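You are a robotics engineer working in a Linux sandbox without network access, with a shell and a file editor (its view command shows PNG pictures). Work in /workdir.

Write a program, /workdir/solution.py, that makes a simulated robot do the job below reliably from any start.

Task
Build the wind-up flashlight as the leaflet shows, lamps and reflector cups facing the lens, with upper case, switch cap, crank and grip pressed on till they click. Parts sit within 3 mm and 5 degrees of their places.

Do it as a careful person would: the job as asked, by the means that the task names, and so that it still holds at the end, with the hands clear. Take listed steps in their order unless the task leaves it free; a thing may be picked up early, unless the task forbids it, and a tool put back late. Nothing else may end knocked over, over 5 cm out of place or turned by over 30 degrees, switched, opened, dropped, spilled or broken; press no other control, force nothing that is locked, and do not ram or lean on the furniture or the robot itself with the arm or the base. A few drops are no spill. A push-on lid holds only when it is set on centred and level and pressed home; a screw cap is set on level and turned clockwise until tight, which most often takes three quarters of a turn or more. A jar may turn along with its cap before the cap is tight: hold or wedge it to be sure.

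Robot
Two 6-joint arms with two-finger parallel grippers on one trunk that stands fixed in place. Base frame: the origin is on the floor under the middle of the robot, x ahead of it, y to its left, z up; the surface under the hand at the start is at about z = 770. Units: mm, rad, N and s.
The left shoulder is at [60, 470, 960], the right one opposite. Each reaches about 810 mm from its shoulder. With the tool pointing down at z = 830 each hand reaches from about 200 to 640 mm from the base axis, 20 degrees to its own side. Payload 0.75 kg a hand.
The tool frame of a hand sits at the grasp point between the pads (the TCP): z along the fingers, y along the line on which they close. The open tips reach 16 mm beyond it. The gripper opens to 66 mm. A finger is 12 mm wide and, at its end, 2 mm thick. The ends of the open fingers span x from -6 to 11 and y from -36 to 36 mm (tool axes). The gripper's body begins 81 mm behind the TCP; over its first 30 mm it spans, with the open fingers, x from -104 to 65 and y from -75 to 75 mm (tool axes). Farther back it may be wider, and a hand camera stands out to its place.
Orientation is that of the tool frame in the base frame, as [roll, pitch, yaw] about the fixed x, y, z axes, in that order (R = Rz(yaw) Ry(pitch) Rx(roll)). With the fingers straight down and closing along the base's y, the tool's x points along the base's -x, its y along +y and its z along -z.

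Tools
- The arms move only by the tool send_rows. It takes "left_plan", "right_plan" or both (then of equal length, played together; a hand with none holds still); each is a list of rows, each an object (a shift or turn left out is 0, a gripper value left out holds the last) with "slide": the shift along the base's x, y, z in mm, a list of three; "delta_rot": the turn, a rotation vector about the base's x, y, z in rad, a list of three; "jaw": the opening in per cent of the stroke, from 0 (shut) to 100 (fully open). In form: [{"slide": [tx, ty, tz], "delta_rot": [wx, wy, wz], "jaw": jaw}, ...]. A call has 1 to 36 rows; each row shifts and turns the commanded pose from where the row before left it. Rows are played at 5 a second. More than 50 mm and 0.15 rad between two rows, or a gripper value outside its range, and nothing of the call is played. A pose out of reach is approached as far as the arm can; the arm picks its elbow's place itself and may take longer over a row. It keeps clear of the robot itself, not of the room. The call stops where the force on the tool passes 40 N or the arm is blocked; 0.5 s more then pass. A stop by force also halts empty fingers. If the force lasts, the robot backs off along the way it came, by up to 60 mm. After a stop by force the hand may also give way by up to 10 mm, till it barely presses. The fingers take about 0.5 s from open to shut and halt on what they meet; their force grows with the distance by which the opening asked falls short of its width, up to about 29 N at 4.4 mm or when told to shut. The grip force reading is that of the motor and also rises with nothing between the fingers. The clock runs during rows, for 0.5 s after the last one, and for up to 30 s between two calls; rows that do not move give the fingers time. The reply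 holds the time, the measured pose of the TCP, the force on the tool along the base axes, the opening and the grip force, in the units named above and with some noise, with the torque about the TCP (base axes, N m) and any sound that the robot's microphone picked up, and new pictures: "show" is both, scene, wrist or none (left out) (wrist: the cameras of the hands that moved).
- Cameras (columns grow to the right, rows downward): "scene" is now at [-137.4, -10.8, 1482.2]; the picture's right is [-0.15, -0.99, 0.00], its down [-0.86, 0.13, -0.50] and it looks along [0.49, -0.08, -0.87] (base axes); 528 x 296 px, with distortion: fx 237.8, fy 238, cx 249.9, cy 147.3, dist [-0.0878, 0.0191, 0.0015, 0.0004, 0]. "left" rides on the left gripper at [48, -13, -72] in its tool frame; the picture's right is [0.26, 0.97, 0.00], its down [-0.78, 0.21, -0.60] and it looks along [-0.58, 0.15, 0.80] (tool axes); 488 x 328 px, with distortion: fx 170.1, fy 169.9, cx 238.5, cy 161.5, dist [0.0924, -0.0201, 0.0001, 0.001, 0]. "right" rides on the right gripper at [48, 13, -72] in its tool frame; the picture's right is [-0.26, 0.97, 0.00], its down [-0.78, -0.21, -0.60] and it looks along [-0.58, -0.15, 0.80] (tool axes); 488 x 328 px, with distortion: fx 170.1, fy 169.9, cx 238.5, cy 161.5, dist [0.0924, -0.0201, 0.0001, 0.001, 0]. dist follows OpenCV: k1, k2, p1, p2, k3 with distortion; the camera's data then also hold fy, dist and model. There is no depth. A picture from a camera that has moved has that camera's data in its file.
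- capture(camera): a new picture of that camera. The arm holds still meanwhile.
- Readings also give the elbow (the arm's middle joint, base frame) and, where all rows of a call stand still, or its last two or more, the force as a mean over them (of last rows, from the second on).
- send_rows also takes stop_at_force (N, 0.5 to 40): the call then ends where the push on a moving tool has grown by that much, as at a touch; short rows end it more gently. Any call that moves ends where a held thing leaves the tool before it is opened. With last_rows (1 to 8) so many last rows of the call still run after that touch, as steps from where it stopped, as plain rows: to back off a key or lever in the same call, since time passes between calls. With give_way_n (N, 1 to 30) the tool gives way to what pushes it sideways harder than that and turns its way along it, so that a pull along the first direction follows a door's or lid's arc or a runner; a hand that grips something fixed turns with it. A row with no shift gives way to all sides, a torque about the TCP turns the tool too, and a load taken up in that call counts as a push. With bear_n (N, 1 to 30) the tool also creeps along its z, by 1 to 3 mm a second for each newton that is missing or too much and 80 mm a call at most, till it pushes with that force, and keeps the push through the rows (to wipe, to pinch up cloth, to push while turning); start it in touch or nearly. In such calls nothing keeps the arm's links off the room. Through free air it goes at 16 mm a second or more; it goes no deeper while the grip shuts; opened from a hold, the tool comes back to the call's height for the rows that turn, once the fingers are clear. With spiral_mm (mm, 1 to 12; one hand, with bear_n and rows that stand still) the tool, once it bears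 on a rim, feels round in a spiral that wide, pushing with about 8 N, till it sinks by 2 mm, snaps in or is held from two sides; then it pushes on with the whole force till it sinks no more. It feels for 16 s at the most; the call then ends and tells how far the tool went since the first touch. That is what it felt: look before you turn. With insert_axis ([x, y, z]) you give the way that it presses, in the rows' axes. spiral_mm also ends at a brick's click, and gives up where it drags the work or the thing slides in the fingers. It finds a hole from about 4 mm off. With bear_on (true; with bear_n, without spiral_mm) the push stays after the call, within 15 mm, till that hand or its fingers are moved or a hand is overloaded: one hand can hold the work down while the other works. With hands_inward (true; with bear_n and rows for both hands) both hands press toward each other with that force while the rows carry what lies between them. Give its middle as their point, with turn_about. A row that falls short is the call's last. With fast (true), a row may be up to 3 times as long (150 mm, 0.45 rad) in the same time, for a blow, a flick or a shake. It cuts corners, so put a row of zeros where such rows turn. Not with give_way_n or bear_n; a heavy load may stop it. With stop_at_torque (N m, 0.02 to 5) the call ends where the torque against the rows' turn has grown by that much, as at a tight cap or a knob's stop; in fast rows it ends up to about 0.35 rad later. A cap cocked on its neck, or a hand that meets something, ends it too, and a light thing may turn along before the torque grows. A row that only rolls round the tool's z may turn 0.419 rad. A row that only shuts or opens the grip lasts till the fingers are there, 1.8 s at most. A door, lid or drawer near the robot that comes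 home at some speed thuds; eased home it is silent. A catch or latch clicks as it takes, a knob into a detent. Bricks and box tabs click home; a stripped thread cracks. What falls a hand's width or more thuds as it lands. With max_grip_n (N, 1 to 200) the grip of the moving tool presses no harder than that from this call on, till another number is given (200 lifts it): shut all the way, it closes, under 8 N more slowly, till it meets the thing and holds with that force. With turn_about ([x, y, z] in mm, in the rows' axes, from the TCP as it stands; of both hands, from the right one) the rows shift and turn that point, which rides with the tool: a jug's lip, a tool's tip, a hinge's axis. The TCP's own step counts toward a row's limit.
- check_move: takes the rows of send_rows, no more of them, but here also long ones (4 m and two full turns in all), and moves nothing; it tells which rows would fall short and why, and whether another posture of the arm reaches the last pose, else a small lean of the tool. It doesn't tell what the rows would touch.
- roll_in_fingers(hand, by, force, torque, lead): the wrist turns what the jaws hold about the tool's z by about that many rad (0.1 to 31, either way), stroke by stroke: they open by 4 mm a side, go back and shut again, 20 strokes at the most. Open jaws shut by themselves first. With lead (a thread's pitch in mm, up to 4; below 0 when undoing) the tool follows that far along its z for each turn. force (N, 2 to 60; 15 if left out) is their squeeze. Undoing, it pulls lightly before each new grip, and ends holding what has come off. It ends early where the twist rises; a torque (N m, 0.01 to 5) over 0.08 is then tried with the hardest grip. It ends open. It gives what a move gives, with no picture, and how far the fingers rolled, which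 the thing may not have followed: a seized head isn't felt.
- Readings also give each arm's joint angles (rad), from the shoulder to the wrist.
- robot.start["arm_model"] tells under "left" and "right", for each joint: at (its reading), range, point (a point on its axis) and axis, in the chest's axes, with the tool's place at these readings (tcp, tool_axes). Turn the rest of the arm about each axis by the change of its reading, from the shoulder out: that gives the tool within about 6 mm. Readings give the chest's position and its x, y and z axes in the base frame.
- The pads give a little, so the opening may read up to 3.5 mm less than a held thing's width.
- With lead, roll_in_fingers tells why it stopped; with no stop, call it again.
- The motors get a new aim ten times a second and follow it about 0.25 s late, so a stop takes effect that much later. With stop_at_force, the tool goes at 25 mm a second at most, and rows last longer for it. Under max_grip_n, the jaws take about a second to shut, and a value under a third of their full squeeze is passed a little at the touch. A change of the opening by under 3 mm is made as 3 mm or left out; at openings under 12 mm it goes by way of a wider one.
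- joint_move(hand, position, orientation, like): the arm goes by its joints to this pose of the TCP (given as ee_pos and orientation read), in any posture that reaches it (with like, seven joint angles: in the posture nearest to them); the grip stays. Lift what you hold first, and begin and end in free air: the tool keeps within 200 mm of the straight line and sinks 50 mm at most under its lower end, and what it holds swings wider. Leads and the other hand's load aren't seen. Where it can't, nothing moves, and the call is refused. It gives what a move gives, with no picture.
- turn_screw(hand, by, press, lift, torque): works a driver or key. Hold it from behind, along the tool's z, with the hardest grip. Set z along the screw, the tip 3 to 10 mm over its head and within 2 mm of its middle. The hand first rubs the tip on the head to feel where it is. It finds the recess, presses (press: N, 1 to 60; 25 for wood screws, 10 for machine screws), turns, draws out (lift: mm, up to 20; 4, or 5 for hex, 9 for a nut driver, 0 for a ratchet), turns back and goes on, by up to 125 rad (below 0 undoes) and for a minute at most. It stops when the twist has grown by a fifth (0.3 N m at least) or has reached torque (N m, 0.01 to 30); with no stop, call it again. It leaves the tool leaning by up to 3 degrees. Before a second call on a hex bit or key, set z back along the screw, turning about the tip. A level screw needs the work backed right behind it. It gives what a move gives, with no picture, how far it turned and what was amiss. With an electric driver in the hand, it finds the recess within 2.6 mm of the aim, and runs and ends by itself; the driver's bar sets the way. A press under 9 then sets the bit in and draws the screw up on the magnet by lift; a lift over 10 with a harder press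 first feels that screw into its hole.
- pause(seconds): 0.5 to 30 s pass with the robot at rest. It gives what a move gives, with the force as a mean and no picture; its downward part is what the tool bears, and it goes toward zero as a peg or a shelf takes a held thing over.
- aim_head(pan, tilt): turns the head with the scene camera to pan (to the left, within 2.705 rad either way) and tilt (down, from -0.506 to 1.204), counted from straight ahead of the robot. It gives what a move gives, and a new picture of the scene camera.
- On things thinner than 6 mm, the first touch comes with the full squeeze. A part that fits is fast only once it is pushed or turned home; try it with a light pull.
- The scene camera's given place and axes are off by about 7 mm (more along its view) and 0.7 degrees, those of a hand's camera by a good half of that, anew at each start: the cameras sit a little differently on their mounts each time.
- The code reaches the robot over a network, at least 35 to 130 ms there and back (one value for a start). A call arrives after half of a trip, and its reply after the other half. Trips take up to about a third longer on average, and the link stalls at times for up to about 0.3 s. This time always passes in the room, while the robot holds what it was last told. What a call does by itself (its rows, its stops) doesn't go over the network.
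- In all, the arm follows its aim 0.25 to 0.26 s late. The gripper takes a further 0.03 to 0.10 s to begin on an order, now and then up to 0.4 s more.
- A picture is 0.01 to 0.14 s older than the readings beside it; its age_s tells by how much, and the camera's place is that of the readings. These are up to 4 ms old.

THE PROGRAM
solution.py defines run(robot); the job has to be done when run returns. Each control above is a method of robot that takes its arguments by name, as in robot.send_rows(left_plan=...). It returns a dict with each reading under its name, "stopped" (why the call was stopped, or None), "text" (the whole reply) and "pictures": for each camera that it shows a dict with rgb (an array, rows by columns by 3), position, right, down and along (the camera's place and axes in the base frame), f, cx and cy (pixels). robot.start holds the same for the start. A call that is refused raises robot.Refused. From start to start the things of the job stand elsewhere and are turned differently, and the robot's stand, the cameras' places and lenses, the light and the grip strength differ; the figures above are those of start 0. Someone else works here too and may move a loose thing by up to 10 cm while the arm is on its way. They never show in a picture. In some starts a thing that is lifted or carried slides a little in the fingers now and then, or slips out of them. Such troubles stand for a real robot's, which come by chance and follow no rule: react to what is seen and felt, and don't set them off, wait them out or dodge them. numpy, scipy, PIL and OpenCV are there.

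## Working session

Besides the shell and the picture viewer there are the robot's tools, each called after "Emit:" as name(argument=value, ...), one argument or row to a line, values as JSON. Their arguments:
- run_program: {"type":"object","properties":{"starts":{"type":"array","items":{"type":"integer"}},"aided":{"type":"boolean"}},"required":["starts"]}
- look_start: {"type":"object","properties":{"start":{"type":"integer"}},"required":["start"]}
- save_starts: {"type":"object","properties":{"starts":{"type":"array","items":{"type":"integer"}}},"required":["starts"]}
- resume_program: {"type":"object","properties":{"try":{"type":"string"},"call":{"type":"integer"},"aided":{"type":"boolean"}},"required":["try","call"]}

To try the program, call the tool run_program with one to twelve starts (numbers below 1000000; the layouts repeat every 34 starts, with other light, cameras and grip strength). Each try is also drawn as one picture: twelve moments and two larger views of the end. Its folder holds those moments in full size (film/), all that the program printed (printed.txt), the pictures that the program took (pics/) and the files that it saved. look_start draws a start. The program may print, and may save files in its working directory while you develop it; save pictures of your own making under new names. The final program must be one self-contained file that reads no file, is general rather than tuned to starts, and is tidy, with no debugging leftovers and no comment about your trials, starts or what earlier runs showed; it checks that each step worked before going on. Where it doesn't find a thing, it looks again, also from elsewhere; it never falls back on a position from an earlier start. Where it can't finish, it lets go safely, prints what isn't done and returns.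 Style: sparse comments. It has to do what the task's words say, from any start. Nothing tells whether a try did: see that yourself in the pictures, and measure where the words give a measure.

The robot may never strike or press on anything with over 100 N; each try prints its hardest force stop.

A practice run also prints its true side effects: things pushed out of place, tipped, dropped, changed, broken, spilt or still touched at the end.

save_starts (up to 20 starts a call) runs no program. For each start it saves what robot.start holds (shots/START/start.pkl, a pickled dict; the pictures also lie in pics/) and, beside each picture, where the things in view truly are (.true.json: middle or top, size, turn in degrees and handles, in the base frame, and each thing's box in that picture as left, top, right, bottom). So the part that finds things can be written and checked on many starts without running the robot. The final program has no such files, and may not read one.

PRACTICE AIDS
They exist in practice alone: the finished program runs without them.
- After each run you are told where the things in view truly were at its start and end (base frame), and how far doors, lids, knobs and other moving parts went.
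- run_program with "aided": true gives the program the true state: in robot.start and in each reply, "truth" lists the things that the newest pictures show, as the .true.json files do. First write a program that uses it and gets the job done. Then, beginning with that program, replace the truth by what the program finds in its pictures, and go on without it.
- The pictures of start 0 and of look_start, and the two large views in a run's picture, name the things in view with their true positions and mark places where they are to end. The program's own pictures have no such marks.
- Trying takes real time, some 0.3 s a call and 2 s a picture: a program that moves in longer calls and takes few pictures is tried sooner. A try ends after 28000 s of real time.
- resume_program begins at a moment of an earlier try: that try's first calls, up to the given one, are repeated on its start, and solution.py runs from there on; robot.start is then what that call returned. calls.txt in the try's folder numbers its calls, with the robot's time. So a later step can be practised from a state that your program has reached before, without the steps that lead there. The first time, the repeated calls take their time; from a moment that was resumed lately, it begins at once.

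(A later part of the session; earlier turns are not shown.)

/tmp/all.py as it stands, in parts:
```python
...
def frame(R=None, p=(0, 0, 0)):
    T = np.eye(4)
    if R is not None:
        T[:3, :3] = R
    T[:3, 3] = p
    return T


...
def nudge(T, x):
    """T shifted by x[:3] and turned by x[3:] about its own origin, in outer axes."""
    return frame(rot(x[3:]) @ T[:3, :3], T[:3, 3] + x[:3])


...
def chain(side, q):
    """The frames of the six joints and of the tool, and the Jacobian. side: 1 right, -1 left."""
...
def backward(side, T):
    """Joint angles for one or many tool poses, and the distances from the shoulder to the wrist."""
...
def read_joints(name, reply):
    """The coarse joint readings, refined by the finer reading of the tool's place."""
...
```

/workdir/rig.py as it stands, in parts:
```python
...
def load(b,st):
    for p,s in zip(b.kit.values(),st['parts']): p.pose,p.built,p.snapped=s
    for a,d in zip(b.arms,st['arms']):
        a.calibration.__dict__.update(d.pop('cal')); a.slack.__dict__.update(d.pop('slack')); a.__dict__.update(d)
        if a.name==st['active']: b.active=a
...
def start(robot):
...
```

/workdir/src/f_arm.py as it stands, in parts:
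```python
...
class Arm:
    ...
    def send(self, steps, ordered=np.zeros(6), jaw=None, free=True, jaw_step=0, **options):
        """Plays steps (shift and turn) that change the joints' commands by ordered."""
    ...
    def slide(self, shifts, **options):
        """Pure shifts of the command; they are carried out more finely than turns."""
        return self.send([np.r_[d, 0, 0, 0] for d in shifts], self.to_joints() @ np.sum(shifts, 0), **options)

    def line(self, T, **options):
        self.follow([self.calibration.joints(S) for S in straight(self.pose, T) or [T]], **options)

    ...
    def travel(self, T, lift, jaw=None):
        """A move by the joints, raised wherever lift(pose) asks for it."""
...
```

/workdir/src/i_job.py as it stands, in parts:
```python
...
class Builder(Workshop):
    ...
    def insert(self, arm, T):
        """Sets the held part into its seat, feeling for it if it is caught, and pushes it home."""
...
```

```bash
cd /workdir; cat > lv.py <<'EOF'
import sys,re
run=sys.argv[1]; a=int(sys.argv[2]); b=int(sys.argv[3]); lev=int(sys.argv[4]) if len(sys.argv)>4 else 1
import glob
fn=glob.glob('/workdir/runs/%s/log.txt'%run.replace('_','_start'))[0]
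last=None; buf=[]
def flush():
    global buf,last
    if buf:
        n=buf[0][0]; 
        if lev>=2: print(n,last,' '.join('%s|%s'%(p,F) for _,p,w,F,t in buf),'w'+buf[-1][2],*[x[4] for x in buf if x[4]])
        elif lev==1 and (last[2:] not in('travel','shot','line','rise','lead_to','settle') or any(x[4] for x in buf)): print(n,last,buf[0][1],'z',' '.join('%s|%s'%(p.split(',')[2],F.split(',')[2]) for _,p,w,F,t in buf),'>',','.join(buf[-1][1].split(',')[:2]),'w'+buf[-1][2],*[x[4] for x in buf if x[4]])
        elif any(x[4] for x in buf): print(n,last,*[x[4] for x in buf if x[4]])
    buf=[]; last=None
for l in open(fn):
    m=re.match(r'\s*(\d+) (.*)',l.rstrip())
    if not m or not a<=int(m[1])<=b: continue
    n,s=m[1],m[2].strip()
    k=re.match(r'\. (\w \w*) \d+ pad (\S+) w(\S+) F(\S+)\s*(.*)',s)
    if k:
        if k[1]!=last: flush()
        last=k[1]; buf.append((n,k[2],k[3],k[4],k[5].strip()[:150])); continue
    if lev<3 and re.match(r'> (lower|in_hand|close_views|carry|let_go|push|track|inspect|feel)|< (carry|seek|move|in_hand)',s): continue
    if lev<2 and re.match(r'~ (refit_host lower|take_stock|place_view|find)|> (seek|move|insert)|< lower',s): continue
    if lev<1 and s[0]=='~': continue
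    flush()
    print(n,re.sub(r' d \S+| y-?\d+\.0','',s)[:170] if lev<3 else s)
flush()
EOF
python lv.py 032_0 401 541 1
```

```text
401 ~ track lamp board sup 0.13/0.15 n357 at 50.7,0.1,19.7 t0.7  TRUE 51.0,0.0,19.0 t0
401 ~ track lamp board sup 0.14/0.15 n356 at 50.7,0.1,19.8 t1.0  TRUE 51.0,0.0,19.0 t0
401 < track True lamp board@50.7,0.1,19.7 t1 TRUE 51.0,0.0,19.0 t0 mis 0.4,0.5,0.7
401 ==== DONE lamp board@50.7,0.1,19.7 t1 TRUE 51.0,0.0,19.0 t0 mis 0.4,0.5,0.7
401 SAVED s7 401
401 ==== BUILD reflector robot time 787 real 779 cpu 84 MB 339
408 ~ locate reflector sup 0.47/0.32 n626 at 247.5,76.3,-2.9 t90
408 ~ inspect reflector sup 0.47/0.32 n621 at 247.5,76.3,-2.9 t90.6  TRUE 248.0,76.0,-3.0 t90
408 ~ right_way_round reflector sup 0.47/0.32 n626 at 247.5,76.3,-2.9 t90 margin 10.29
408 < inspect True reflector@247.5,76.3,-2.9 t90 TRUE 248.0,76.0,-3.0 t90
408 > grasp right reflector@247.5,76.3,-2.9 t90 T(-13.0,0.0,25.5 l90) .
410 ~ grasp reflector sup 0.55/0.32 n275 at 247.5,76.2,-2.9 t89.6  TRUE 248.0,76.0,-3.0 t90
412 ~ grasp reflector sup 0.54/0.32 n294 at 247.4,76.2,-2.8 t89.2  TRUE 248.0,76.0,-3.0 t90
415 r lower 245.5,85.7,3.4 z 3.4|1 1.9|0 0.2|1 -1.1|2 -3.5|0 -4.8|1 > 246.0,85.3 w54.1
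425 r grip 245.6,85.1,-6.8 z -6.8|1 > 245.6,85.1 w46.9
428 > put_down right T(234.5,-91.0,6.0 l90)
430 ~ in_hand reflector sup 0.54/0.32 n271 at 218.0,-92.7,25.3 t91.6  TRUE 218.0,-93.0,25.0 t91
430 ~ in_hand reflector sup 0.59/0.32 n268 at 218.2,-92.7,26.1 t90.9  TRUE 218.0,-93.0,25.0 t91
433 ~ in_hand reflector sup 0.55/0.32 n271 at 219.6,-89.7,12.4 t89.2  TRUE 220.0,-90.0,12.0 t89
433 ~ in_hand reflector sup 0.44/0.32 n209 at 220.2,-89.7,11.9 t92.4  TRUE 220.0,-90.0,12.0 t89
434 r lower 209.0,-91.1,7.8 z 7.8|-1 6.1|-0 4.3|-0 3.2|11 3.2|10 3.2|8 > 210.2,-91.8 w46.9
440 r grip 210.3,-90.2,3.1 z 3.1|5 > 210.3,-90.2 w54.9
451 ~ locate reflector sup 0.52/0.32 n788 at 219.8,-92.1,6.6 t90
451 ~ inspect reflector sup 0.52/0.32 n788 at 219.8,-92.1,6.6 t89.6  TRUE 220.0,-92.0,6.0 t90
451 ~ right_way_round reflector sup 0.52/0.32 n788 at 219.8,-92.1,6.6 t90 margin 15.04
451 < inspect True reflector@219.8,-92.1,6.6 t90 TRUE 220.0,-92.0,6.0 t90
451 > grasp left reflector@219.8,-92.1,6.6 t90 T(-10.6,0.0,32.6 l53) .
454 ~ grasp reflector sup 0.68/0.32 n268 at 219.1,-92.3,6.5 t90.0  TRUE 220.0,-92.0,6.0 t90
456 ~ grasp reflector sup 0.68/0.32 n242 at 219.1,-92.4,6.5 t89.9  TRUE 220.0,-92.0,6.0 t90
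458 l lower 211.4,-92.6,12.0 z 12.0|1 12.0|2 9.6|2 8.7|3 8.5|2 8.4|1 > 211.8,-92.0 w53.9
463 ! grasp Trouble('the fingers are blocked')
463 ! move Trouble('the fingers are blocked')
463 PRINT reflector: the fingers are blocked
470 ~ locate reflector sup 0.49/0.32 n782 at 219.8,-92.0,6.5 t90
470 ~ inspect reflector sup 0.48/0.32 n781 at 219.8,-92.0,6.5 t90.1  TRUE 220.0,-92.0,6.0 t90
470 ~ right_way_round reflector sup 0.48/0.32 n781 at 219.8,-92.0,6.5 t90 margin 13.97
470 < inspect True reflector@219.8,-92.0,6.5 t90 TRUE 220.0,-92.0,6.0 t90
470 > grasp left reflector@219.8,-92.0,6.5 t90 T(-10.6,0.0,35.6 l53) .
473 ~ grasp reflector sup 0.69/0.32 n262 at 219.4,-92.5,6.5 t90.1  TRUE 220.0,-92.0,6.0 t90
475 ~ grasp reflector sup 0.67/0.32 n246 at 219.3,-92.6,6.4 t89.9  TRUE 220.0,-92.0,6.0 t90
477 l lower 208.8,-92.9,11.9 z 11.9|2 11.1|2 9.3|2 9.3|1 9.3|1 > 209.8,-92.0 w53.9
481 ! grasp Trouble('the fingers are blocked')
481 ! move Trouble('the fingers are blocked')
481 PRINT reflector: the fingers are blocked
488 ~ locate reflector sup 0.50/0.32 n784 at 219.8,-92.1,6.5 t90
488 ~ inspect reflector sup 0.50/0.32 n784 at 219.8,-92.1,6.5 t90.3  TRUE 220.0,-92.0,6.0 t90
488 ~ right_way_round reflector sup 0.50/0.32 n784 at 219.8,-92.1,6.5 t90 margin 15.39
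488 < inspect True reflector@219.8,-92.1,6.5 t90 TRUE 220.0,-92.0,6.0 t90
488 > grasp left reflector@219.8,-92.1,6.5 t90 T(-10.6,0.0,32.6 l53) .
491 ~ grasp reflector sup 0.69/0.32 n266 at 219.4,-92.5,6.4 t90.1  TRUE 220.0,-92.0,6.0 t90
493 ~ grasp reflector sup 0.68/0.32 n251 at 219.4,-92.5,6.4 t89.9  TRUE 220.0,-92.0,6.0 t90
495 l lower 212.3,-92.6,11.6 z 11.6|2 11.1|2 9.1|2 6.9|2 4.8|2 > 212.0,-92.8 w53.9
504 l grip 211.9,-91.9,4.7 z 4.7|2 > 211.9,-91.9 w46.9
510 ~ in_hand reflector sup 0.10/0.32 n225 at 61.2,1.6,58.2 t1.3  TRUE 63.0,1.0,57.0 t3
510 ~ in_hand reflector sup 0.20/0.32 n219 at 62.8,1.6,57.5 t3.6  TRUE 63.0,1.0,57.0 t3
514 ~ in_hand reflector sup 0.17/0.32 n220 at 60.8,0.1,43.1 t0.3  TRUE 61.0,0.0,42.0 t0
514 ~ in_hand reflector sup 0.17/0.32 n220 at 60.8,0.1,43.0 t0.4  TRUE 61.0,0.0,42.0 t0
518 l lower 61.9,0.1,43.2 z 43.2|2 43.7|2 43.3|2 43.1|0 43.0|2 > 61.7,0.3 w46.9
523 l feel_round 59.2,-2.0,36.8 z 36.8|0 > 59.2,-2.0 w46.9 the left tool went since the first touch: [-2.9, 3.1, -6.0] | stopped in row 2 (left hand): it sank and bears again, or is held from two sides; the co
524 l lower 60.3,-1.0,36.1 z 36.1|6 36.1|6 36.2|4 > 60.7,-0.4 w46.9
527 l push 60.8,-0.4,36.2 z 36.2|5 35.6|9 36.6|0 > 61.3,0.4 w46.9
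530 l grip 62.2,1.1,37.3 z 37.3|1 > 62.2,1.1 w50.9
541 ~ track reflector sup 0.21/0.32 n563 at 61.0,0.4,19.7 t0.7  TRUE 61.0,0.0,19.0 t0
541 ~ track reflector sup 0.23/0.32 n531 at 60.9,0.5,19.7 t0.6  TRUE 61.0,0.0,19.0 t0
541 < track True reflector@61.0,0.4,19.7 t1 TRUE 61.0,0.0,19.0 t0 mis 0.1,0.4,0.7
541 ==== DONE reflector@61.0,0.4,19.7 t1 TRUE 61.0,0.0,19.0 t0 mis 0.1,0.4,0.7
541 SAVED s8 541
541 ==== BUILD lens robot time 1071 real 1026 cpu 107 MB 339
```

```bash
cd /workdir; python lv.py 032_0 542 720 1 | grep -v "~ \(locate\|inspect\|right_way\)" | cut -c1-220
```

```text
548 < inspect True lens@195.4,0.2,15.6 t0 TRUE 195.0,0.0,15.0 t0
548 > grasp right lens@195.4,0.2,15.6 t0 T(-1.3,0.0,37.9 l8) 48.00
550 ~ grasp lens sup 0.53/0.33 n97 at 195.5,0.3,15.6 t0.2  TRUE 195.0,0.0,15.0 t0
552 ~ grasp lens sup 0.54/0.33 n103 at 195.5,0.3,15.6 t0.2  TRUE 195.0,0.0,15.0 t0
555 r lower 195.0,0.3,29.1 z 29.1|0 26.5|1 26.2|1 26.0|2 > 194.5,1.3 w53.9
558 ! grasp Trouble('the fingers are blocked')
558 ! move Trouble('the fingers are blocked')
558 PRINT lens: the fingers are blocked
564 < inspect True lens@195.4,0.3,15.5 t0 TRUE 195.0,0.0,15.0 t0
564 > grasp right lens@195.4,0.3,15.5 t0 T(1.3,0.0,37.9 l8) 48.00
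566 ~ grasp lens sup 0.61/0.33 n95 at 195.5,0.3,15.5 t0.1  TRUE 195.0,0.0,15.0 t0
568 ~ grasp lens sup 0.60/0.33 n104 at 195.5,0.3,15.5 t0.2  TRUE 195.0,0.0,15.0 t0
570 r lower 194.9,0.6,30.2 z 30.2|2 27.3|1 23.9|3 21.2|1 > 195.3,0.2 w53.9
574 r grip 194.3,1.6,21.3 z 21.3|3 > 194.3,1.6 w46.9
579 ~ in_hand lens sup 0.40/0.33 n127 at 71.2,-1.0,53.8 t0.3  TRUE 71.0,-1.0,53.0 t0
579 ~ in_hand lens sup 0.40/0.33 n123 at 69.5,-1.0,53.5 t5.2  TRUE 71.0,-1.0,53.0 t0
581 ~ in_hand lens sup 0.29/0.33 n128 at 73.5,-0.3,40.8 t0.3  TRUE 73.0,0.0,40.0 t0
581 ~ in_hand lens sup 0.40/0.33 n123 at 72.1,-0.3,41.3 t5.9  TRUE 73.0,0.0,40.0 t0
584 ~ in_hand lens sup 0.44/0.33 n123 at 74.1,-0.5,38.3 t0.4  TRUE 75.0,0.0,36.0 t6
584 ~ in_hand lens sup 0.53/0.33 n129 at 75.1,-0.6,37.0 t5.5  TRUE 75.0,0.0,36.0 t6
592 r lower 71.0,0.2,44.3 z 44.3|4 44.3|3 > 71.1,0.2 w46.9
594 r feel_round 67.6,1.9,37.5 z 37.5|7 > 67.6,1.9 w46.9 the right tool went since the first touch: [1.6, 3.4, -7.0] | stopped in row 2 (right hand): it sank and bears again, or is held from two sides; the c
595 r lower 69.9,-0.4,38.9 z 38.9|-2 37.6|4 37.5|6 37.5|4 > 69.6,0.0 w46.9
599 r push 69.8,0.0,37.6 z 37.6|2 37.6|1 37.0|8 37.1|9 37.3|5 43.8|-0 > 69.5,0.3 w46.9
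605 r grip 69.3,1.2,43.0 z 43.0|1 > 69.3,1.2 w50.9
617 ~ track lens sup 0.14/0.33 n289 at 71.0,0.6,18.8 t0.8  TRUE 66.0,4.0,23.0 t7
617 ~ track lens sup 0.21/0.33 n208 at 69.8,3.6,16.3 t4.0  TRUE 66.0,4.0,23.0 t7
617 < track True lens@69.8,3.6,16.3 t4 TRUE 66.0,4.0,23.0 t7 mis 3.8,-3.0,4.0
617 > press lens@69.8,3.6,16.3 t4
627 r lower 69.9,3.7,33.5 z 33.5|1 32.6|2 31.5|2 29.3|2 28.3|2 26.0|1 23.9|2 22.1|2 21.2|2 19.7|2 18.1|2 16.2|2 15.4|2 > 69.5,2.1 w0.0
640 r push 72.5,1.4,10.2 z 10.2|3 > 72.5,1.4 w0.0
651 ~ track lens sup 0.09/0.33 n285 at 69.1,3.6,20.1 t5.4  TRUE 66.0,4.0,23.0 t7
651 ~ track lens sup 0.25/0.33 n327 at 67.4,2.9,23.3 t7.1  TRUE 66.0,4.0,23.0 t7
651 < track True lens@67.4,2.9,23.3 t7 TRUE 66.0,4.0,23.0 t7 mis 4.2,3.9,7.1
651 > grasp right lens@67.4,2.9,23.3 t7 T(-1.3,0.0,40.9 l8) 48.00
653 ~ grasp lens sup 0.14/0.33 n121 at 67.7,2.8,23.3 t7.2  TRUE 66.0,4.0,23.0 t7
655 ~ grasp lens sup 0.21/0.33 n136 at 67.7,2.8,23.3 t7.4  TRUE 66.0,4.0,23.0 t7
657 r lower 66.6,2.3,42.8 z 42.8|3 41.9|2 38.5|1 36.9|1 36.0|0 35.5|1 35.4|1 34.4|2 34.2|1 34.0|0 > 66.2,2.2 w54.1
671 r grip 66.9,1.6,32.4 z 32.4|2 > 66.9,1.6 w47.2
677 r travel 71.1,3.1,72.3 z 72.3|-0 > 71.1,3.1 w0.0 stopped in row 6 (right hand): the held thing left the tool; the commanded pose is now the measured one STOP stopped in row 6 (right hand): the held t
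677 ! carry Trouble('stopped in row 6 (right hand): the held thing left the tool; the commanded pose is now the measured one')
677 ! insert Trouble('stopped in row 6 (right hand): the held thing left the tool; the commanded pose is now the measured one')
677 ! move Trouble('stopped in row 6 (right hand): the held thing left the tool; the commanded pose is now the measured one')
677 PRINT lens: stopped in row 6 (right hand): the held thing left the tool; the commanded pose is now the measured one
678 r grip 71.1,3.2,72.4 z 72.4|-0 72.4|0 > 70.2,3.4 w54.1
692 ~ track lens sup 0.05/0.33 n208 at 71.0,3.2,16.2 t0.4  TRUE 91.0,8.0,5.0 t105
692 ~ track lens sup 0.07/0.33 n285 at 66.0,2.0,22.5 t13.2  TRUE 91.0,8.0,5.0 t105
692 < track False lens@71.1,3.2,15.5 t0 TRUE 91.0,8.0,5.0 t105 mis 1.3,-4.0,0.9
700 < inspect False lens@71.1,3.2,15.5 t0 TRUE 91.0,8.0,5.0 t105 mis 1.3,-4.0,0.9
707 < inspect True lens@19.9,-89.5,1.6 t90 TRUE 91.0,8.0,5.0 t105
707 > make_room lens@19.9,-89.5,1.6 t90
714 < inspect True upper case@-2.9,-109.8,13.5 t0 TRUE -4.0,-107.0,13.0 t0
714 > grasp left upper case@-2.9,-109.8,13.5 t0 T(0.4,0.0,24.0 l0) .
717 ~ grasp upper case sup 0.59/0.18 n349 at -3.2,-109.1,13.5 t0.3
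719 ~ grasp upper case sup 0.55/0.18 n365 at -3.1,-109.1,13.4 t0.2
```

```bash
cd /workdir; head -c 1500 runs/032_start0/calls.txt; echo; ls runs/032_start0 | head -30; ls runs/*/log.pkl | head -30; cat xp.py | head -60
```

```text
1 2.0 s send_rows
2 5.8 s send_rows
3 7.0 s aim_head
4 11.2 s send_rows
5 12.0 s send_rows
6 16.3 s send_rows
7 17.1 s send_rows
8 22.9 s send_rows
9 23.7 s send_rows
10 30.0 s send_rows
11 30.8 s send_rows
12 34.6 s send_rows
13 35.4 s send_rows
14 39.6 s send_rows
15 40.4 s send_rows
16 42.4 s send_rows
17 43.2 s send_rows
18 45.0 s send_rows
19 45.8 s send_rows
20 49.0 s send_rows
21 49.8 s send_rows
22 56.6 s send_rows
23 61.3 s send_rows
24 62.1 s send_rows
25 68.3 s send_rows
26 69.1 s send_rows
27 77.0 s send_rows
28 77.7 s send_rows
29 85.7 s send_rows
30 86.5 s send_rows
31 87.3 s send_rows
32 91.5 s send_rows
33 92.3 s send_rows
34 95.1 s send_rows
35 95.9 s send_rows
36 98.2 s send_rows
37 98.9 s send_rows
38 101.2 s send_rows
39 101.9 s send_rows
40 105.2 s send_rows
41 106.0 s send_rows
42 139.8 s send_rows
43 143.4 s send_rows
44 144.2 s send_rows
45 149.0 s send_rows
46 149.8 s send_rows
47 155.8 s send_rows
48 156.6 s send_rows
49 165.8 s send_rows
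50 166.6 s send_rows
51 167.4 s send_rows
52 168.6 s send_rows
53 169.3 s send_rows
54 170.5 s send_rows
55 171.3 s send_rows
56 172.1 s send_rows
57 172.9 s send_rows
58 173.9 s send_rows
59 174.9 s send_rows
60 175.9 s send_rows
61 176.9 s send_rows
62 177.7 s send_rows
63 178.5 s send_rows
64 179.9 s send_rows
65 180.9 s send_rows
66 181.8 s send_rows
67 182.8 s send_rows
68 186.3 s send_rows
69 187.1 s send_rows
70 188.7 s send_rows
71 189.4 s send_rows
72 190.8 s send_rows
73 191.8 s send_rows
74 192.8 s send_r
calls.txt
film
film.png
log.txt
ov0.png
ov1.png
ov2.png
ov3.png
ov4.png
pics
printed.txt
s0.pkl
s1.pkl
s2.pkl
s3.pkl
s4.pkl
s5.pkl
s6.pkl
s7.pkl
s8.pkl
solution.py
views.pkl
runs/004_start0/log.pkl
runs/005_start0/log.pkl
runs/006_start0/log.pkl
runs/007_start0/log.pkl
runs/009_start10/log.pkl
runs/009_start24/log.pkl
runs/009_start29/log.pkl
runs/009_start9/log.pkl
runs/010_start12/log.pkl
runs/010_start7/log.pkl
runs/010_start8/log.pkl
runs/011_start7/log.pkl
runs/014_start0/log.pkl
runs/015_start0/log.pkl
runs/016_start0/log.pkl
runs/018_start14/log.pkl
runs/018_start21/log.pkl
runs/018_start24/log.pkl
runs/018_start32/log.pkl
runs/018_start9/log.pkl
runs/021_start0/log.pkl
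runs/030_start1/log.pkl
runs/030_start10/log.pkl
runs/030_start11/log.pkl
runs/030_start12/log.pkl
runs/030_start13/log.pkl
runs/030_start22/log.pkl
runs/030_start28/log.pkl
runs/030_start29/log.pkl
runs/030_start3/log.pkl
# experiment helpers (development only)
import glob,pickle,sys,time
sys.path.insert(0,'/workdir')
from dev import *
BENCH=Shape(fixtures()+lower_case(),3.0); TOP=Shape([box((-900,900),(-300,600),(-40,-MAT_THICK),TABLE)],1000)
def tool(yaw,lean=0,az=0): return rot(np.array([np.sin(az),-np.cos(az),0])*lean)@rot(EZ*yaw)@DOWN
def ok(a,T,lim=585):
    q,far=a.calibration.rough_joints(T); return far<lim and (q>LOWEST+.05).all() and (q<HIGHEST-.05).all()
def park(a): a.travel(frame(tool(0),[300,-430*a.side,1000]),900)
def bench_fit(a,pic,q,width,B,others=(),tries=4):
    T,S=a.calibration.expect(q,B[:3,3]); v=a.view(pic,q,width)
    f=hunt([v],BENCH,B,np.linalg.inv(S),[(TOP,B)]+list(others),tries)
    T2=B@inv(f.T)@T
    if f.score>.15: a.calibration.learn(q,B[:3,3],T2,np.linalg.inv(f.info))
    v.pose=T2@a.mount; v.score=f.score; v.jump=gap(T2,T)
    return v
def eye(a,target,dist,yaws=(0,),mount=None,off=12):
    best=None
    C=frame(np.array([[.26*-a.side,.97,0],[-.78,-.21*a.side,-.6],[-.58,-.15*a.side,.8]]).T,[45,13*a.side,-71])
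    ray=unit(rot(EY*-(36+off)*DEG)@EZ+[0,-.15*a.side,0]); P=C[:3,3]+dist*ray
    for lean in np.arange(0,50,5)*DEG:
      for yaw in yaws:
        az=np.arctan2(target[1]+470*a.side,target[0]-60)
        R=rot(np.array([np.sin(az),-np.cos(az),0])*lean)@rot(EZ*yaw)@rot(EY*25*DEG)@DOWN; T=frame(R,target-R@P)
        if ok(a,T): return T
def boot(robot,hands=('left','right')):
    A={h:Arm(robot,h) for h in('left','right')}
    tr={t['name']:t for t in robot.start.get('truth',[])}
    for a in A.values(): park(a)
    global LAYOUT
    LAYOUT=min(LAY,key=lambda k:sum(min([norm(np.array(t['centre'])-u['centre']) for u in LAY[k].get(n,[])]+[99]) for n,t in tr.items())); B=case_of(int(LAYOUT)); robot.layout=LAY[LAYOUT]
    for h in hands:
        a=A[h]; S=[]
        for dx,dy,yaw,d in((-40,30,0,200),(-40,30,50,170),(-40,30,-50,170),(-20,0,100,150),(-100,150,0,200)):
            T=eye(a,B[:3,3]+[dx,-dy*a.side,0],d,[yaw*DEG*a.side])
            if T is None: continue
            a.travel(T,860); S.append((a.shot(),a.q))
        sc=a.find_fingers(*zip(*S)); a.calibration.doubt[18:21,18:21]=np.eye(3)
        print(h,'fingers %.2f'%sc,['%.2f'%bench_fit(a,p,q,65.9,B,tries=24 if k==0 else 8).score for k,(p,q) in enumerate(S)],a.calibration.error[:6]*1e3)
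        if h!=hands[-1]: park(a)
    return A,B
def spy(a,log):
    f=a.slack.follow
    def g(ordered,moved,seconds,noise,free):
        e=dict(ordered=ordered,moved=moved,seconds=seconds,lead=a.slack.lead.mean(1),band=a.slack.band.mean(1),q=a.q,r={k:v for k,v in a.reply.items() if k.startswith(a.name)},tag=getattr(a,'tag',''))
        log.append(e); f(ordered,moved,seconds,noise,free)
    a.slack.follow=g
import pm
SEAT={'dynamo':(-52,0,3.2),'storage cell':(34.1,15.2,3.2),'cell2':(34.1,-15.2,3.2),'small gear':(-32,0,17.1),'middle gear':(-8,0,21.8),'drive gear':(18.1,0,26.3),
'lamp board':(50.3,0,3.2),'triple reflector':(60.8,0,3.2),'front lens':(71.25,0,3.2),'upper case':(0,0,19.4),'switch cap':(52,0,39),'winding crank':(18.1,0,39.5),'crank grip':(-34.4,0,53.2)}
IMS=[]
def snap(v,items,label,w=130):
    IMS.append(overlay(v,items,None,(w,w),300/w,label)); sheet(IMS[-30:],6,'ov.png')
def look(a):
    p=a.shot(); return a.view(p,a.q,a.width),p
def say(a,tag):
    r=a.reply; t=r['text']; extra=[l for l in t.split('\n') if not l.startswith(('left_','right_','time','chest','head','truth'))]
    print(tag,'w %.1f'%a.width,'F',r[a.name+'_contact_force'],r['stopped'],' | '.join(extra)[:300])
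def pick(a,B,name,T0,G,opening,others,info=None,**kw):
    """G: tool pose in the part frame"""
```

```bash
cd /workdir; cat > solution.py <<'EOF'
import sys; sys.path.insert(0,'/workdir')
from dev import *
class Spy:
    def __init__(s,r): s.r=r; s.start=r.start; s.Refused=r.Refused; s.log=[]; s.tag=''
    def send_rows(s,**k):
        r=s.r.send_rows(**k); s.log.append(dict(tag=s.tag,k=k,r={a:b for a,b in r.items() if a!='pictures'})); return r
def run(robot):
    R=Spy(robot); rnd=np.random.default_rng(0)
    for name in 'left','right':
        a=Arm(R,name)
        for k,(x,y,lean,yaw) in enumerate([(350,200,0,0),(480,60,30,60),(420,150,45,-80),(300,380,0,0)]):
            az=np.arctan2(-a.side*y+470*a.side,x-60)
            T=frame(rot(np.array([np.sin(az),-np.cos(az),0])*lean*DEG)@rot(EZ*yaw*DEG)@DOWN,(x,-a.side*y,900))
            R.tag='travel%d'%k; a.travel(T,lambda S:0,0)
            R.tag='still%d'%k; a.slide([np.zeros(3)]); a.slide([np.zeros(3)]*4)
            R.tag='slide%d'%k
            for d in [(0,0,-3)]*6+[(0,0,3)]*8+[tuple(v) for v in rnd.normal(size=(8,3))*2.5]: a.slide([np.array(d,float)])
            R.tag='turn%d'%k
            for _ in range(4): a.send([np.r_[0,0,0,rnd.normal(size=3)*0.015]])
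        if name=='right':
            R.tag='down'; a.line(frame(DOWN,(300,-380,805)))
            R.tag='touch'
            for d in [-3]*14+[3]*14: a.slide([EZ*d],free=False)
        R.tag='park'; a.travel(frame(DOWN,(300,-430*a.side,1000)),lambda S:0)
    pickle.dump(dict(start={a:b for a,b in robot.start.items() if a!='pictures'},log=R.log),open('log.pkl','wb'))
EOF
```

```text
(no output)
```

Emit:
run_program(
  starts=[0,9,15],
  aided=true,
)

```text
start 0: the program ran to its end; ended at 245 s after 263 calls; force stops 2, the hardest at 58 N; side effects: none; picture: runs/033_start0/film.png
truly, at the start (base frame, mm): dynamo middle [303.0, 185.0, 791.0], turned 111.0 degrees; storage cell middle [359.0, 199.0, 789.0], turned 135.0 degrees; storage cell middle [383.0, 251.0, 789.0], turned -106.0 degrees; small gear middle [444.0, 388.0, 779.0], turned -43.0 degrees; middle gear middle [345.0, 366.0, 781.0], turned 5.0 degrees; drive gear middle [274.0, 279.0, 792.0], turned -115.0 degrees; lamp board middle [420.0, -65.0, 794.0], turned -90.0 degrees; triple reflector middle [496.0, -178.0, 776.0], turned 14.0 degrees; front lens middle [420.0, -125.0, 794.0], turned -90.0 degrees; upper case middle [310.0, 70.0, 792.0], turned -90.0 degrees; switch cap middle [267.0, -205.0, 783.0], turned -155.0 degrees; winding crank middle [259.0, -77.0, 786.0], turned 79.0 degrees; crank grip middle [323.0, -48.0, 786.0], turned 54.0 degrees; dead battery middle [298.0, 480.0, 798.0], turned 147.0 degrees; new white battery middle [262.0, 480.0, 798.0], turned 147.0 degrees; flashlight leaflet middle [602.0, 180.0, 903.0], turned -91.0 degrees
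truly, at the end (base frame, mm): dynamo middle [303.0, 185.0, 791.0], turned 111.0 degrees; storage cell middle [359.0, 199.0, 789.0], turned 135.0 degrees; storage cell middle [383.0, 251.0, 789.0], turned -106.0 degrees; small gear middle [444.0, 388.0, 779.0], turned -43.0 degrees; middle gear middle [345.0, 366.0, 781.0], turned 5.0 degrees; drive gear middle [274.0, 279.0, 792.0], turned -115.0 degrees; lamp board middle [420.0, -65.0, 794.0], turned -90.0 degrees; triple reflector middle [496.0, -178.0, 776.0], turned 14.0 degrees; front lens middle [420.0, -125.0, 794.0], turned -90.0 degrees; upper case middle [310.0, 70.0, 792.0], turned -90.0 degrees; switch cap middle [267.0, -205.0, 783.0], turned -155.0 degrees; winding crank middle [259.0, -77.0, 786.0], turned 79.0 degrees; dead battery middle [298.0, 480.0, 798.0], turned 147.0 degrees; new white battery middle [262.0, 480.0, 798.0], turned 147.0 degrees; dead battery middle [298.0, 525.0, 798.0], turned 147.0 degrees; new white battery middle [262.0, 525.0, 798.0], turned 147.0 degrees

start 9: the program ran to its end; ended at 258 s after 263 calls; force stops 0; side effects: none; picture: runs/033_start9/film.png
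truly, at the start (base frame, mm): dynamo middle [394.0, 331.0, 791.0], turned -176.0 degrees; storage cell middle [418.0, 224.0, 789.0], turned 126.0 degrees; storage cell middle [421.0, 436.0, 780.0], turned -12.0 degrees; small gear middle [443.0, 290.0, 788.0], turned -165.0 degrees; middle gear middle [529.0, 356.0, 783.0], turned -71.0 degrees; drive gear middle [527.0, 276.0, 790.0], turned 101.0 degrees; lamp board middle [470.0, -15.0, 794.0], turned -90.0 degrees; triple reflector middle [414.0, -121.0, 794.0], turned 106.0 degrees; front lens middle [470.0, -75.0, 794.0], turned -90.0 degrees; upper case middle [360.0, 120.0, 792.0], turned -90.0 degrees; switch cap middle [419.0, -181.0, 774.0], turned 63.0 degrees; winding crank middle [333.0, -169.0, 782.0], turned -160.0 degrees; crank grip middle [531.0, 94.0, 777.0], turned -174.0 degrees; dead battery middle [348.0, 530.0, 798.0], turned 147.0 degrees; new white battery middle [312.0, 530.0, 798.0], turned 147.0 degrees; dead battery middle [348.0, 575.0, 798.0], turned 147.0 degrees
truly, at the end (base frame, mm): dynamo middle [394.0, 331.0, 791.0], turned -176.0 degrees; storage cell middle [418.0, 224.0, 789.0], turned 126.0 degrees; storage cell middle [421.0, 436.0, 780.0], turned -12.0 degrees; small gear middle [443.0, 290.0, 788.0], turned -165.0 degrees; middle gear middle [529.0, 356.0, 783.0], turned -71.0 degrees; drive gear middle [527.0, 276.0, 790.0], turned 101.0 degrees; lamp board middle [470.0, -15.0, 794.0], turned -90.0 degrees; triple reflector middle [414.0, -121.0, 794.0], turned 106.0 degrees; front lens middle [470.0, -75.0, 794.0], turned -90.0 degrees; upper case middle [360.0, 120.0, 792.0], turned -90.0 degrees; switch cap middle [419.0, -181.0, 774.0], turned 63.0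 degrees; winding crank middle [333.0, -169.0, 782.0], turned -160.0 degrees; crank grip middle [531.0, 94.0, 777.0], turned -174.0 degrees; new white battery middle [312.0, 530.0, 798.0], turned 147.0 degrees; dead battery middle [348.0, 530.0, 798.0], turned 147.0 degrees; new white battery middle [312.0, 575.0, 798.0], turned 147.0 degrees

start 15: the program ran to its end; ended at 261 s after 263 calls; force stops 0; side effects: none; picture: runs/033_start15/film.png
truly, at the start (base frame, mm): dynamo middle [536.0, -33.0, 791.0], turned -9.0 degrees; storage cell middle [482.0, 180.0, 789.0], turned 124.0 degrees; storage cell middle [475.0, 334.0, 789.0], turned 100.0 degrees; small gear middle [548.0, 308.0, 788.0], turned -137.0 degrees; middle gear middle [587.0, 145.0, 781.0], turned -99.0 degrees; drive gear middle [403.0, 349.0, 792.0], turned 165.0 degrees; lamp board middle [520.0, -65.0, 794.0], turned -90.0 degrees; triple reflector middle [404.0, 15.0, 794.0], turned -81.0 degrees; front lens middle [520.0, -125.0, 794.0], turned -90.0 degrees; upper case middle [390.0, 130.0, 792.0], turned -104.0 degrees; switch cap middle [436.0, -20.0, 783.0], turned 66.0 degrees; winding crank middle [497.0, -180.0, 786.0], turned -114.0 degrees; crank grip middle [353.0, -200.0, 786.0], turned -178.0 degrees; assembly board middle [460.0, 70.0, 779.0], turned -90.0 degrees; lower case middle [520.0, 70.0, 796.0], turned -90.0 degrees; new white battery middle [362.0, 480.0, 798.0], turned 147.0 degrees
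truly, at the end (base frame, mm): dynamo middle [536.0, -33.0, 791.0], turned -9.0 degrees; storage cell middle [482.0, 180.0, 789.0], turned 124.0 degrees; storage cell middle [475.0, 334.0, 789.0], turned 100.0 degrees; small gear middle [548.0, 308.0, 788.0], turned -137.0 degrees; middle gear middle [587.0, 145.0, 781.0], turned -99.0 degrees; drive gear middle [403.0, 349.0, 792.0], turned 165.0 degrees; lamp board middle [520.0, -65.0, 794.0], turned -90.0 degrees; triple reflector middle [404.0, 15.0, 794.0], turned -81.0 degrees; front lens middle [520.0, -125.0, 794.0], turned -90.0 degrees; upper case middle [390.0, 130.0, 792.0], turned -104.0 degrees; switch cap middle [436.0, -20.0, 783.0], turned 66.0 degrees; winding crank middle [497.0, -180.0, 786.0], turned -114.0 degrees; crank grip middle [353.0, -200.0, 786.0], turned -178.0 degrees; new white battery middle [362.0, 480.0, 798.0], turned 147.0 degrees; dead battery middle [398.0, 480.0, 798.0], turned 147.0 degrees; new white battery middle [362.0, 525.0, 798.0], turned 147.0 degrees
```

```bash
cd /workdir; cat > t39.py <<'EOF'
from dev import *
def series(run,name):
    D=pickle.load(open('runs/%s/log.pkl'%run,'rb')); side=1 if name=='right' else -1
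    C=frame(DOWN,D['start'][name+'_ee_pos']); out=[]
    for e in D['log']:
        rows=e['k'].get(name+'_plan')
        if not rows: continue
        for r in rows: C=nudge(C,np.r_[r['slide'],r['delta_rot']])
        r=e['r']; q=read_joints(name,r); J=chain(side,q)[1]
        w=np.r_[r[name+'_contact_force'],np.array(r[name+'_moment'])*1e3]
        qc=backward(side,C)[0]
        out.append(dict(tag=e['tag'],q=q,qc=qc,tau=-J.T@w/1e3,w=w,J=J,r=r,t=r['time'],rows=rows))
    return out
if __name__=='__main__':
    S=series('033_start0','right')
    for e in S:
        if e['tag'] in('still1','slide1','turn1','touch'): print(e['tag'],np.round((e['qc']-e['q'])*1e3,1),np.round(e['tau'],2),np.round(e['w'][:3],1),e['r']['right_ee_pos'][2],(e['r']['stopped'] or '')[:40])
EOF
python t39.py
```

```text
still1 [  3.    7.8 -10.2  -9.2 -21.6   8.1] [ 0.02  0.11 -1.56 -0.01 -1.13 -0.  ] [-4.6 -4.6  1. ] 902.8 
still1 [  2.9   7.4  -9.7  -9.3 -20.    9. ] [ 0.71 -0.22 -1.47  0.12 -0.97 -0.01] [-2.9 -4.6  0.3] 902.9 
slide1 [  3.1   9.6  -5.   -9.3 -22.2   9.3] [ 0.46  0.92 -0.37  0.03 -0.54 -0.05] [-2.2 -3.2  2.1] 902.8 
slide1 [  2.8  10.4  -1.1  -9.4 -21.3  11.4] [ 0.13  0.8   0.63 -0.01  0.14 -0.03] [0.6 0.3 1.5] 901.9 
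slide1 [  2.8   9.9   1.6  -9.3 -20.7  11.7] [0.16 0.97 0.65 0.04 0.12 0.01] [0.4 0.  1.8] 899.6 
slide1 [  2.8   7.2   5.1  -9.4 -21.6  11.9] [ 0.15  1.58  0.92  0.03  0.14 -0.01] [ 0.  -0.3  2.9] 896.3 
slide1 [  3.    8.7   3.3  -9.7 -20.   14. ] [ 0.44  1.74  1.11  0.1   0.23 -0.  ] [ 0.6 -0.4  3.1] 893.7 
slide1 [  3.   11.    0.1  -9.7 -21.1  14.2] [-0.65  1.13  0.83 -0.16  0.21 -0.03] [-0.4  1.2  2. ] 890.7 
slide1 [  2.8   4.6  -4.1  -9.6 -13.9  14.1] [-0.    0.43  0.36 -0.    0.2  -0.  ] [0.1 0.1 0.5] 889.1 
slide1 [  2.9   0.5  -7.2  -9.6 -18.   15.7] [ 0.   -1.17 -1.84  0.01 -0.86 -0.  ] [-3.3 -3.2 -1.6] 888.1 
slide1 [  2.8  -4.2 -10.3  -9.5 -16.6  15.4] [ 0.03 -0.98 -1.32  0.03 -0.55  0.03] [-2.1 -2.2 -1.5] 887.2 
slide1 [  2.7  -8.  -12.1  -9.4 -15.4  15.3] [ 0.14 -1.52 -1.64  0.02 -0.63 -0.  ] [-1.9 -2.2 -2.4] 887.4 
slide1 [  2.7 -11.1  -8.4  -9.4 -15.7  15.1] [ 0.33 -1.22 -1.55  0.09 -0.64  0.  ] [-2.  -2.7 -1.9] 890.0 
slide1 [  2.7 -14.8 -10.2  -9.2 -14.8  14.9] [ 0.06 -1.36 -1.14 -0.02 -0.32 -0.02] [-0.9 -1.  -2.4] 890.2 
slide1 [  3.  -18.4  -9.1  -9.  -16.   14.9] [-0.47 -2.09 -1.44 -0.07 -0.34  0.03] [-1.   0.1 -3.7] 891.4 
slide1 [  3.  -21.2  -6.5  -9.6 -17.8  14.9] [ 0.47 -1.16 -0.86  0.12 -0.2   0.03] [ 0.1 -1.1 -2.1] 893.5 
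slide1 [ -0.2 -26.8   5.   -7.1 -19.9  11.2] [-0.22 -0.47  1.25 -0.01  0.97  0.03] [ 4.3  4.7 -1.5] 895.9 
slide1 [ -0.9 -24.6   6.6  -6.7 -18.7  11.8] [-0.16 -0.47  1.91 -0.02  1.4   0.  ] [ 6.3  6.6 -1.7] 899.3 
slide1 [  5.7 -19.4  -4.  -11.3 -19.1  18.9] [ 0.29 -1.72 -1.08 -0.   -0.17 -0.06] [ 0.2 -0.4 -3.2] 899.1 
slide1 [  0.2 -25.4  12.5  -7.7 -26.8  12.1] [-0.53 -0.09  1.94 -0.1   1.24  0.  ] [ 5.3  6.5 -0.8] 897.9 
slide1 [  0.7 -18.5   2.3  -8.2 -23.2  13. ] [-0.43 -1.01 -0.26 -0.07  0.02 -0.01] [ 0.7  1.8 -1.7] 897.7 
slide1 [  0.3 -13.5  -0.2  -7.  -22.9  12.5] [-0.79  0.28  1.41 -0.12  0.81  0.04] [2.8 4.5 0.1] 898.3 
slide1 [  4.3 -10.5   1.  -10.4 -22.7  18.3] [0.34 0.25 0.87 0.08 0.45 0.01] [2.6 1.7 0.3] 898.8 
slide1 [  0.4 -24.6   7.2  -7.1 -22.   12.5] [-0.02  0.11  2.22 -0.    1.37  0.  ] [ 6.4  6.2 -0.6] 894.9 
turn1 [ -0.7 -25.1   9.6  -8.3 -28.9  13.1] [ 0.   -0.59  1.58  0.03  1.11  0.02] [ 5.8  5.6 -1.7] 894.8 
turn1 [  1.7 -20.5  -1.  -18.9 -13.2  18.8] [-0.2  -0.66  0.69 -0.05  0.72 -0.  ] [ 2.8  3.2 -1.9] 895.0 
turn1 [ -1.6  -9.6  -6.2  -5.7 -21.9  11.2] [-0.25 -1.33 -1.73  0.05 -0.73  0.07] [-2.9 -2.3 -2.1] 898.7 
turn1 [ -3.1 -13.6   3.8   1.6 -25.2   2.9] [-0.64 -0.26  0.5  -0.1   0.31  0.03] [ 1.4  2.8 -0.5] 899.7 
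touch [-13.1  59.2  -5.2  50.9 -25.7 -62.1] [-0.13  0.68  0.65 -0.09  0.04 -0.02] [0.5 0.8 2.6] 801.2 
touch [-12.9  56.8  -4.4  52.6 -22.6 -63.3] [ 0.27  0.27  0.29  0.12 -0.02  0.  ] [ 0.8 -0.8  1.2] 797.7 
touch [-13.3  59.5  -4.5  53.4 -25.8 -64.5] [ 0.23  0.67  0.57  0.11 -0.01  0.02] [ 0.9 -0.7  2.7] 795.4 
touch [-13.3  57.1  -4.6  54.5 -21.4 -65.7] [ 0.14  0.87  0.81  0.03  0.02 -0.02] [ 1.1 -0.1  3.4] 791.8 
touch [-14.8  61.6  -6.1  55.3 -25.  -67. ] [ 0.03  0.8   0.77 -0.02  0.08 -0.02] [0.9 0.3 2.9] 789.8 
touch [-15.4  58.9  -6.4  56.3 -24.  -68.2] [ 0.23  0.91  0.6   0.07 -0.04 -0.03] [ 0.6 -0.6  3.7] 786.1 
touch [-15.2  69.4  -6.   58.6 -34.2 -69.6] [ 0.48  4.89  1.04  0.13 -1.19 -0.05] [-3.8 -3.2 23. ] 785.8 
touch [-15.   80.5  -6.9  60.3 -42.4 -72.7] [ 0.31  7.1   0.7   0.11 -2.16 -0.03] [-8.1 -4.2 34.9] 785.6 
touch [-10.7  95.9  -9.5  58.2 -55.7 -64.3] [-0.01  0.25  0.13  0.06 -0.08  0.04] [ 0.1 -0.1  1.3] 786.3 stopped in row 1 (right hand): the force
touch [-10.8 106.1  -9.8  59.1 -63.5 -66. ] [ 0.28  3.1  -0.11  0.12 -1.26 -0.01] [-4.3 -2.7 16.4] 786.0 
touch [-10.4 117.   -9.9  60.8 -73.7 -67.6] [ 0.07  5.5  -0.44  0.07 -2.23  0.02] [-9.  -3.7 29. ] 785.8 
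touch [-10.2 130.5 -10.7  60.7 -86.3 -69. ] [ 0.01  1.45  0.09  0.07 -0.33  0.05] [-2.  -1.   6.7] 786.2 stopped in row 1 (right hand): the force
touch [-10.4 141.7 -10.8  62.2 -97.3 -70.8] [ 0.21  2.08 -0.2   0.07 -0.93 -0.01] [-3.2 -2.  11.3] 786.1 
touch [ -10.1  152.2  -11.1   64.  -107.6  -72.5] [ 0.19  5.02 -0.85  0.03 -2.3  -0.04] [-9.3 -4.1 27.4] 785.9 
touch [-10.1 140.8 -10.6  62.3 -96.6 -70.7] [-0.01  3.78 -0.34  0.05 -1.42  0.05] [-6.5 -2.6 19.5] 786.0 
touch [-10.1 130.1 -10.6  60.7 -86.1 -69. ] [-0.18  1.93  0.07 -0.06 -0.49  0.  ] [-3.1 -0.4  9.1] 786.1 
touch [-10.9 118.9  -9.8  58.8 -81.7 -67.4] [-0.03 -0.36 -0.05 -0.02  0.14  0.01] [ 0.3  0.2 -1.9] 786.3 
touch [-10.6 111.8  -9.4  57.5 -80.7 -65.8] [-0.2  -0.49  0.14 -0.08  0.34  0.  ] [ 0.7  1.1 -3.1] 787.4 
touch [-10.1 111.8  -9.7  56.4 -81.9 -62.3] [-0.35 -0.87 -0.1  -0.13  0.34  0.01] [ 0.5  1.6 -4.6] 790.4 
touch [-10.5 110.8  -8.7  55.  -83.6 -60.8] [ 0.14 -0.91 -0.32  0.08  0.23  0.02] [ 0.7 -0.4 -4.4] 793.2 
touch [ -9.8 114.3  -8.8  54.1 -86.7 -59.4] [ 0.11 -0.79 -0.39  0.06  0.17  0.01] [ 0.3 -0.4 -3.7] 797.0 
touch [ -9.9 111.4  -9.1  52.8 -85.4 -58. ] [-0.08 -0.77 -0.41 -0.01  0.16  0.03] [ 0.   0.2 -3.6] 799.3 
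touch [ -9.9 109.7  -6.9  51.6 -86.8 -56.7] [-0.08 -1.07 -0.74 -0.    0.05  0.03] [-0.3  0.1 -4.4] 802.0 
touch [ -9.9 112.3  -6.8  50.6 -86.7 -55.5] [ 0.29 -0.76 -0.13  0.14  0.31  0.02] [ 1.3 -0.8 -4. ] 805.8 
touch [ -9.8 107.5  -4.8  49.5 -86.3 -54.3] [-0.08 -1.18 -0.94  0.01  0.    0.03] [-0.6  0.  -4.7] 807.8 
touch [ -9.8 106.1  -3.1  48.5 -87.1 -53.1] [-0.1  -0.94 -0.75 -0.    0.04  0.03] [-0.5  0.1 -3.9] 810.7 
touch [ -9.8 104.9  -1.9  47.6 -87.6 -52. ] [ 0.07 -1.09 -0.7   0.02  0.15 -0.01] [ 0.1 -0.2 -4.8] 813.6 
touch [ -9.7 103.2  -1.2  46.7 -85.9 -50.9] [-0.21 -0.86 -0.85 -0.11 -0.04 -0.01] [-1.1  0.5 -3.4] 816.3 
```

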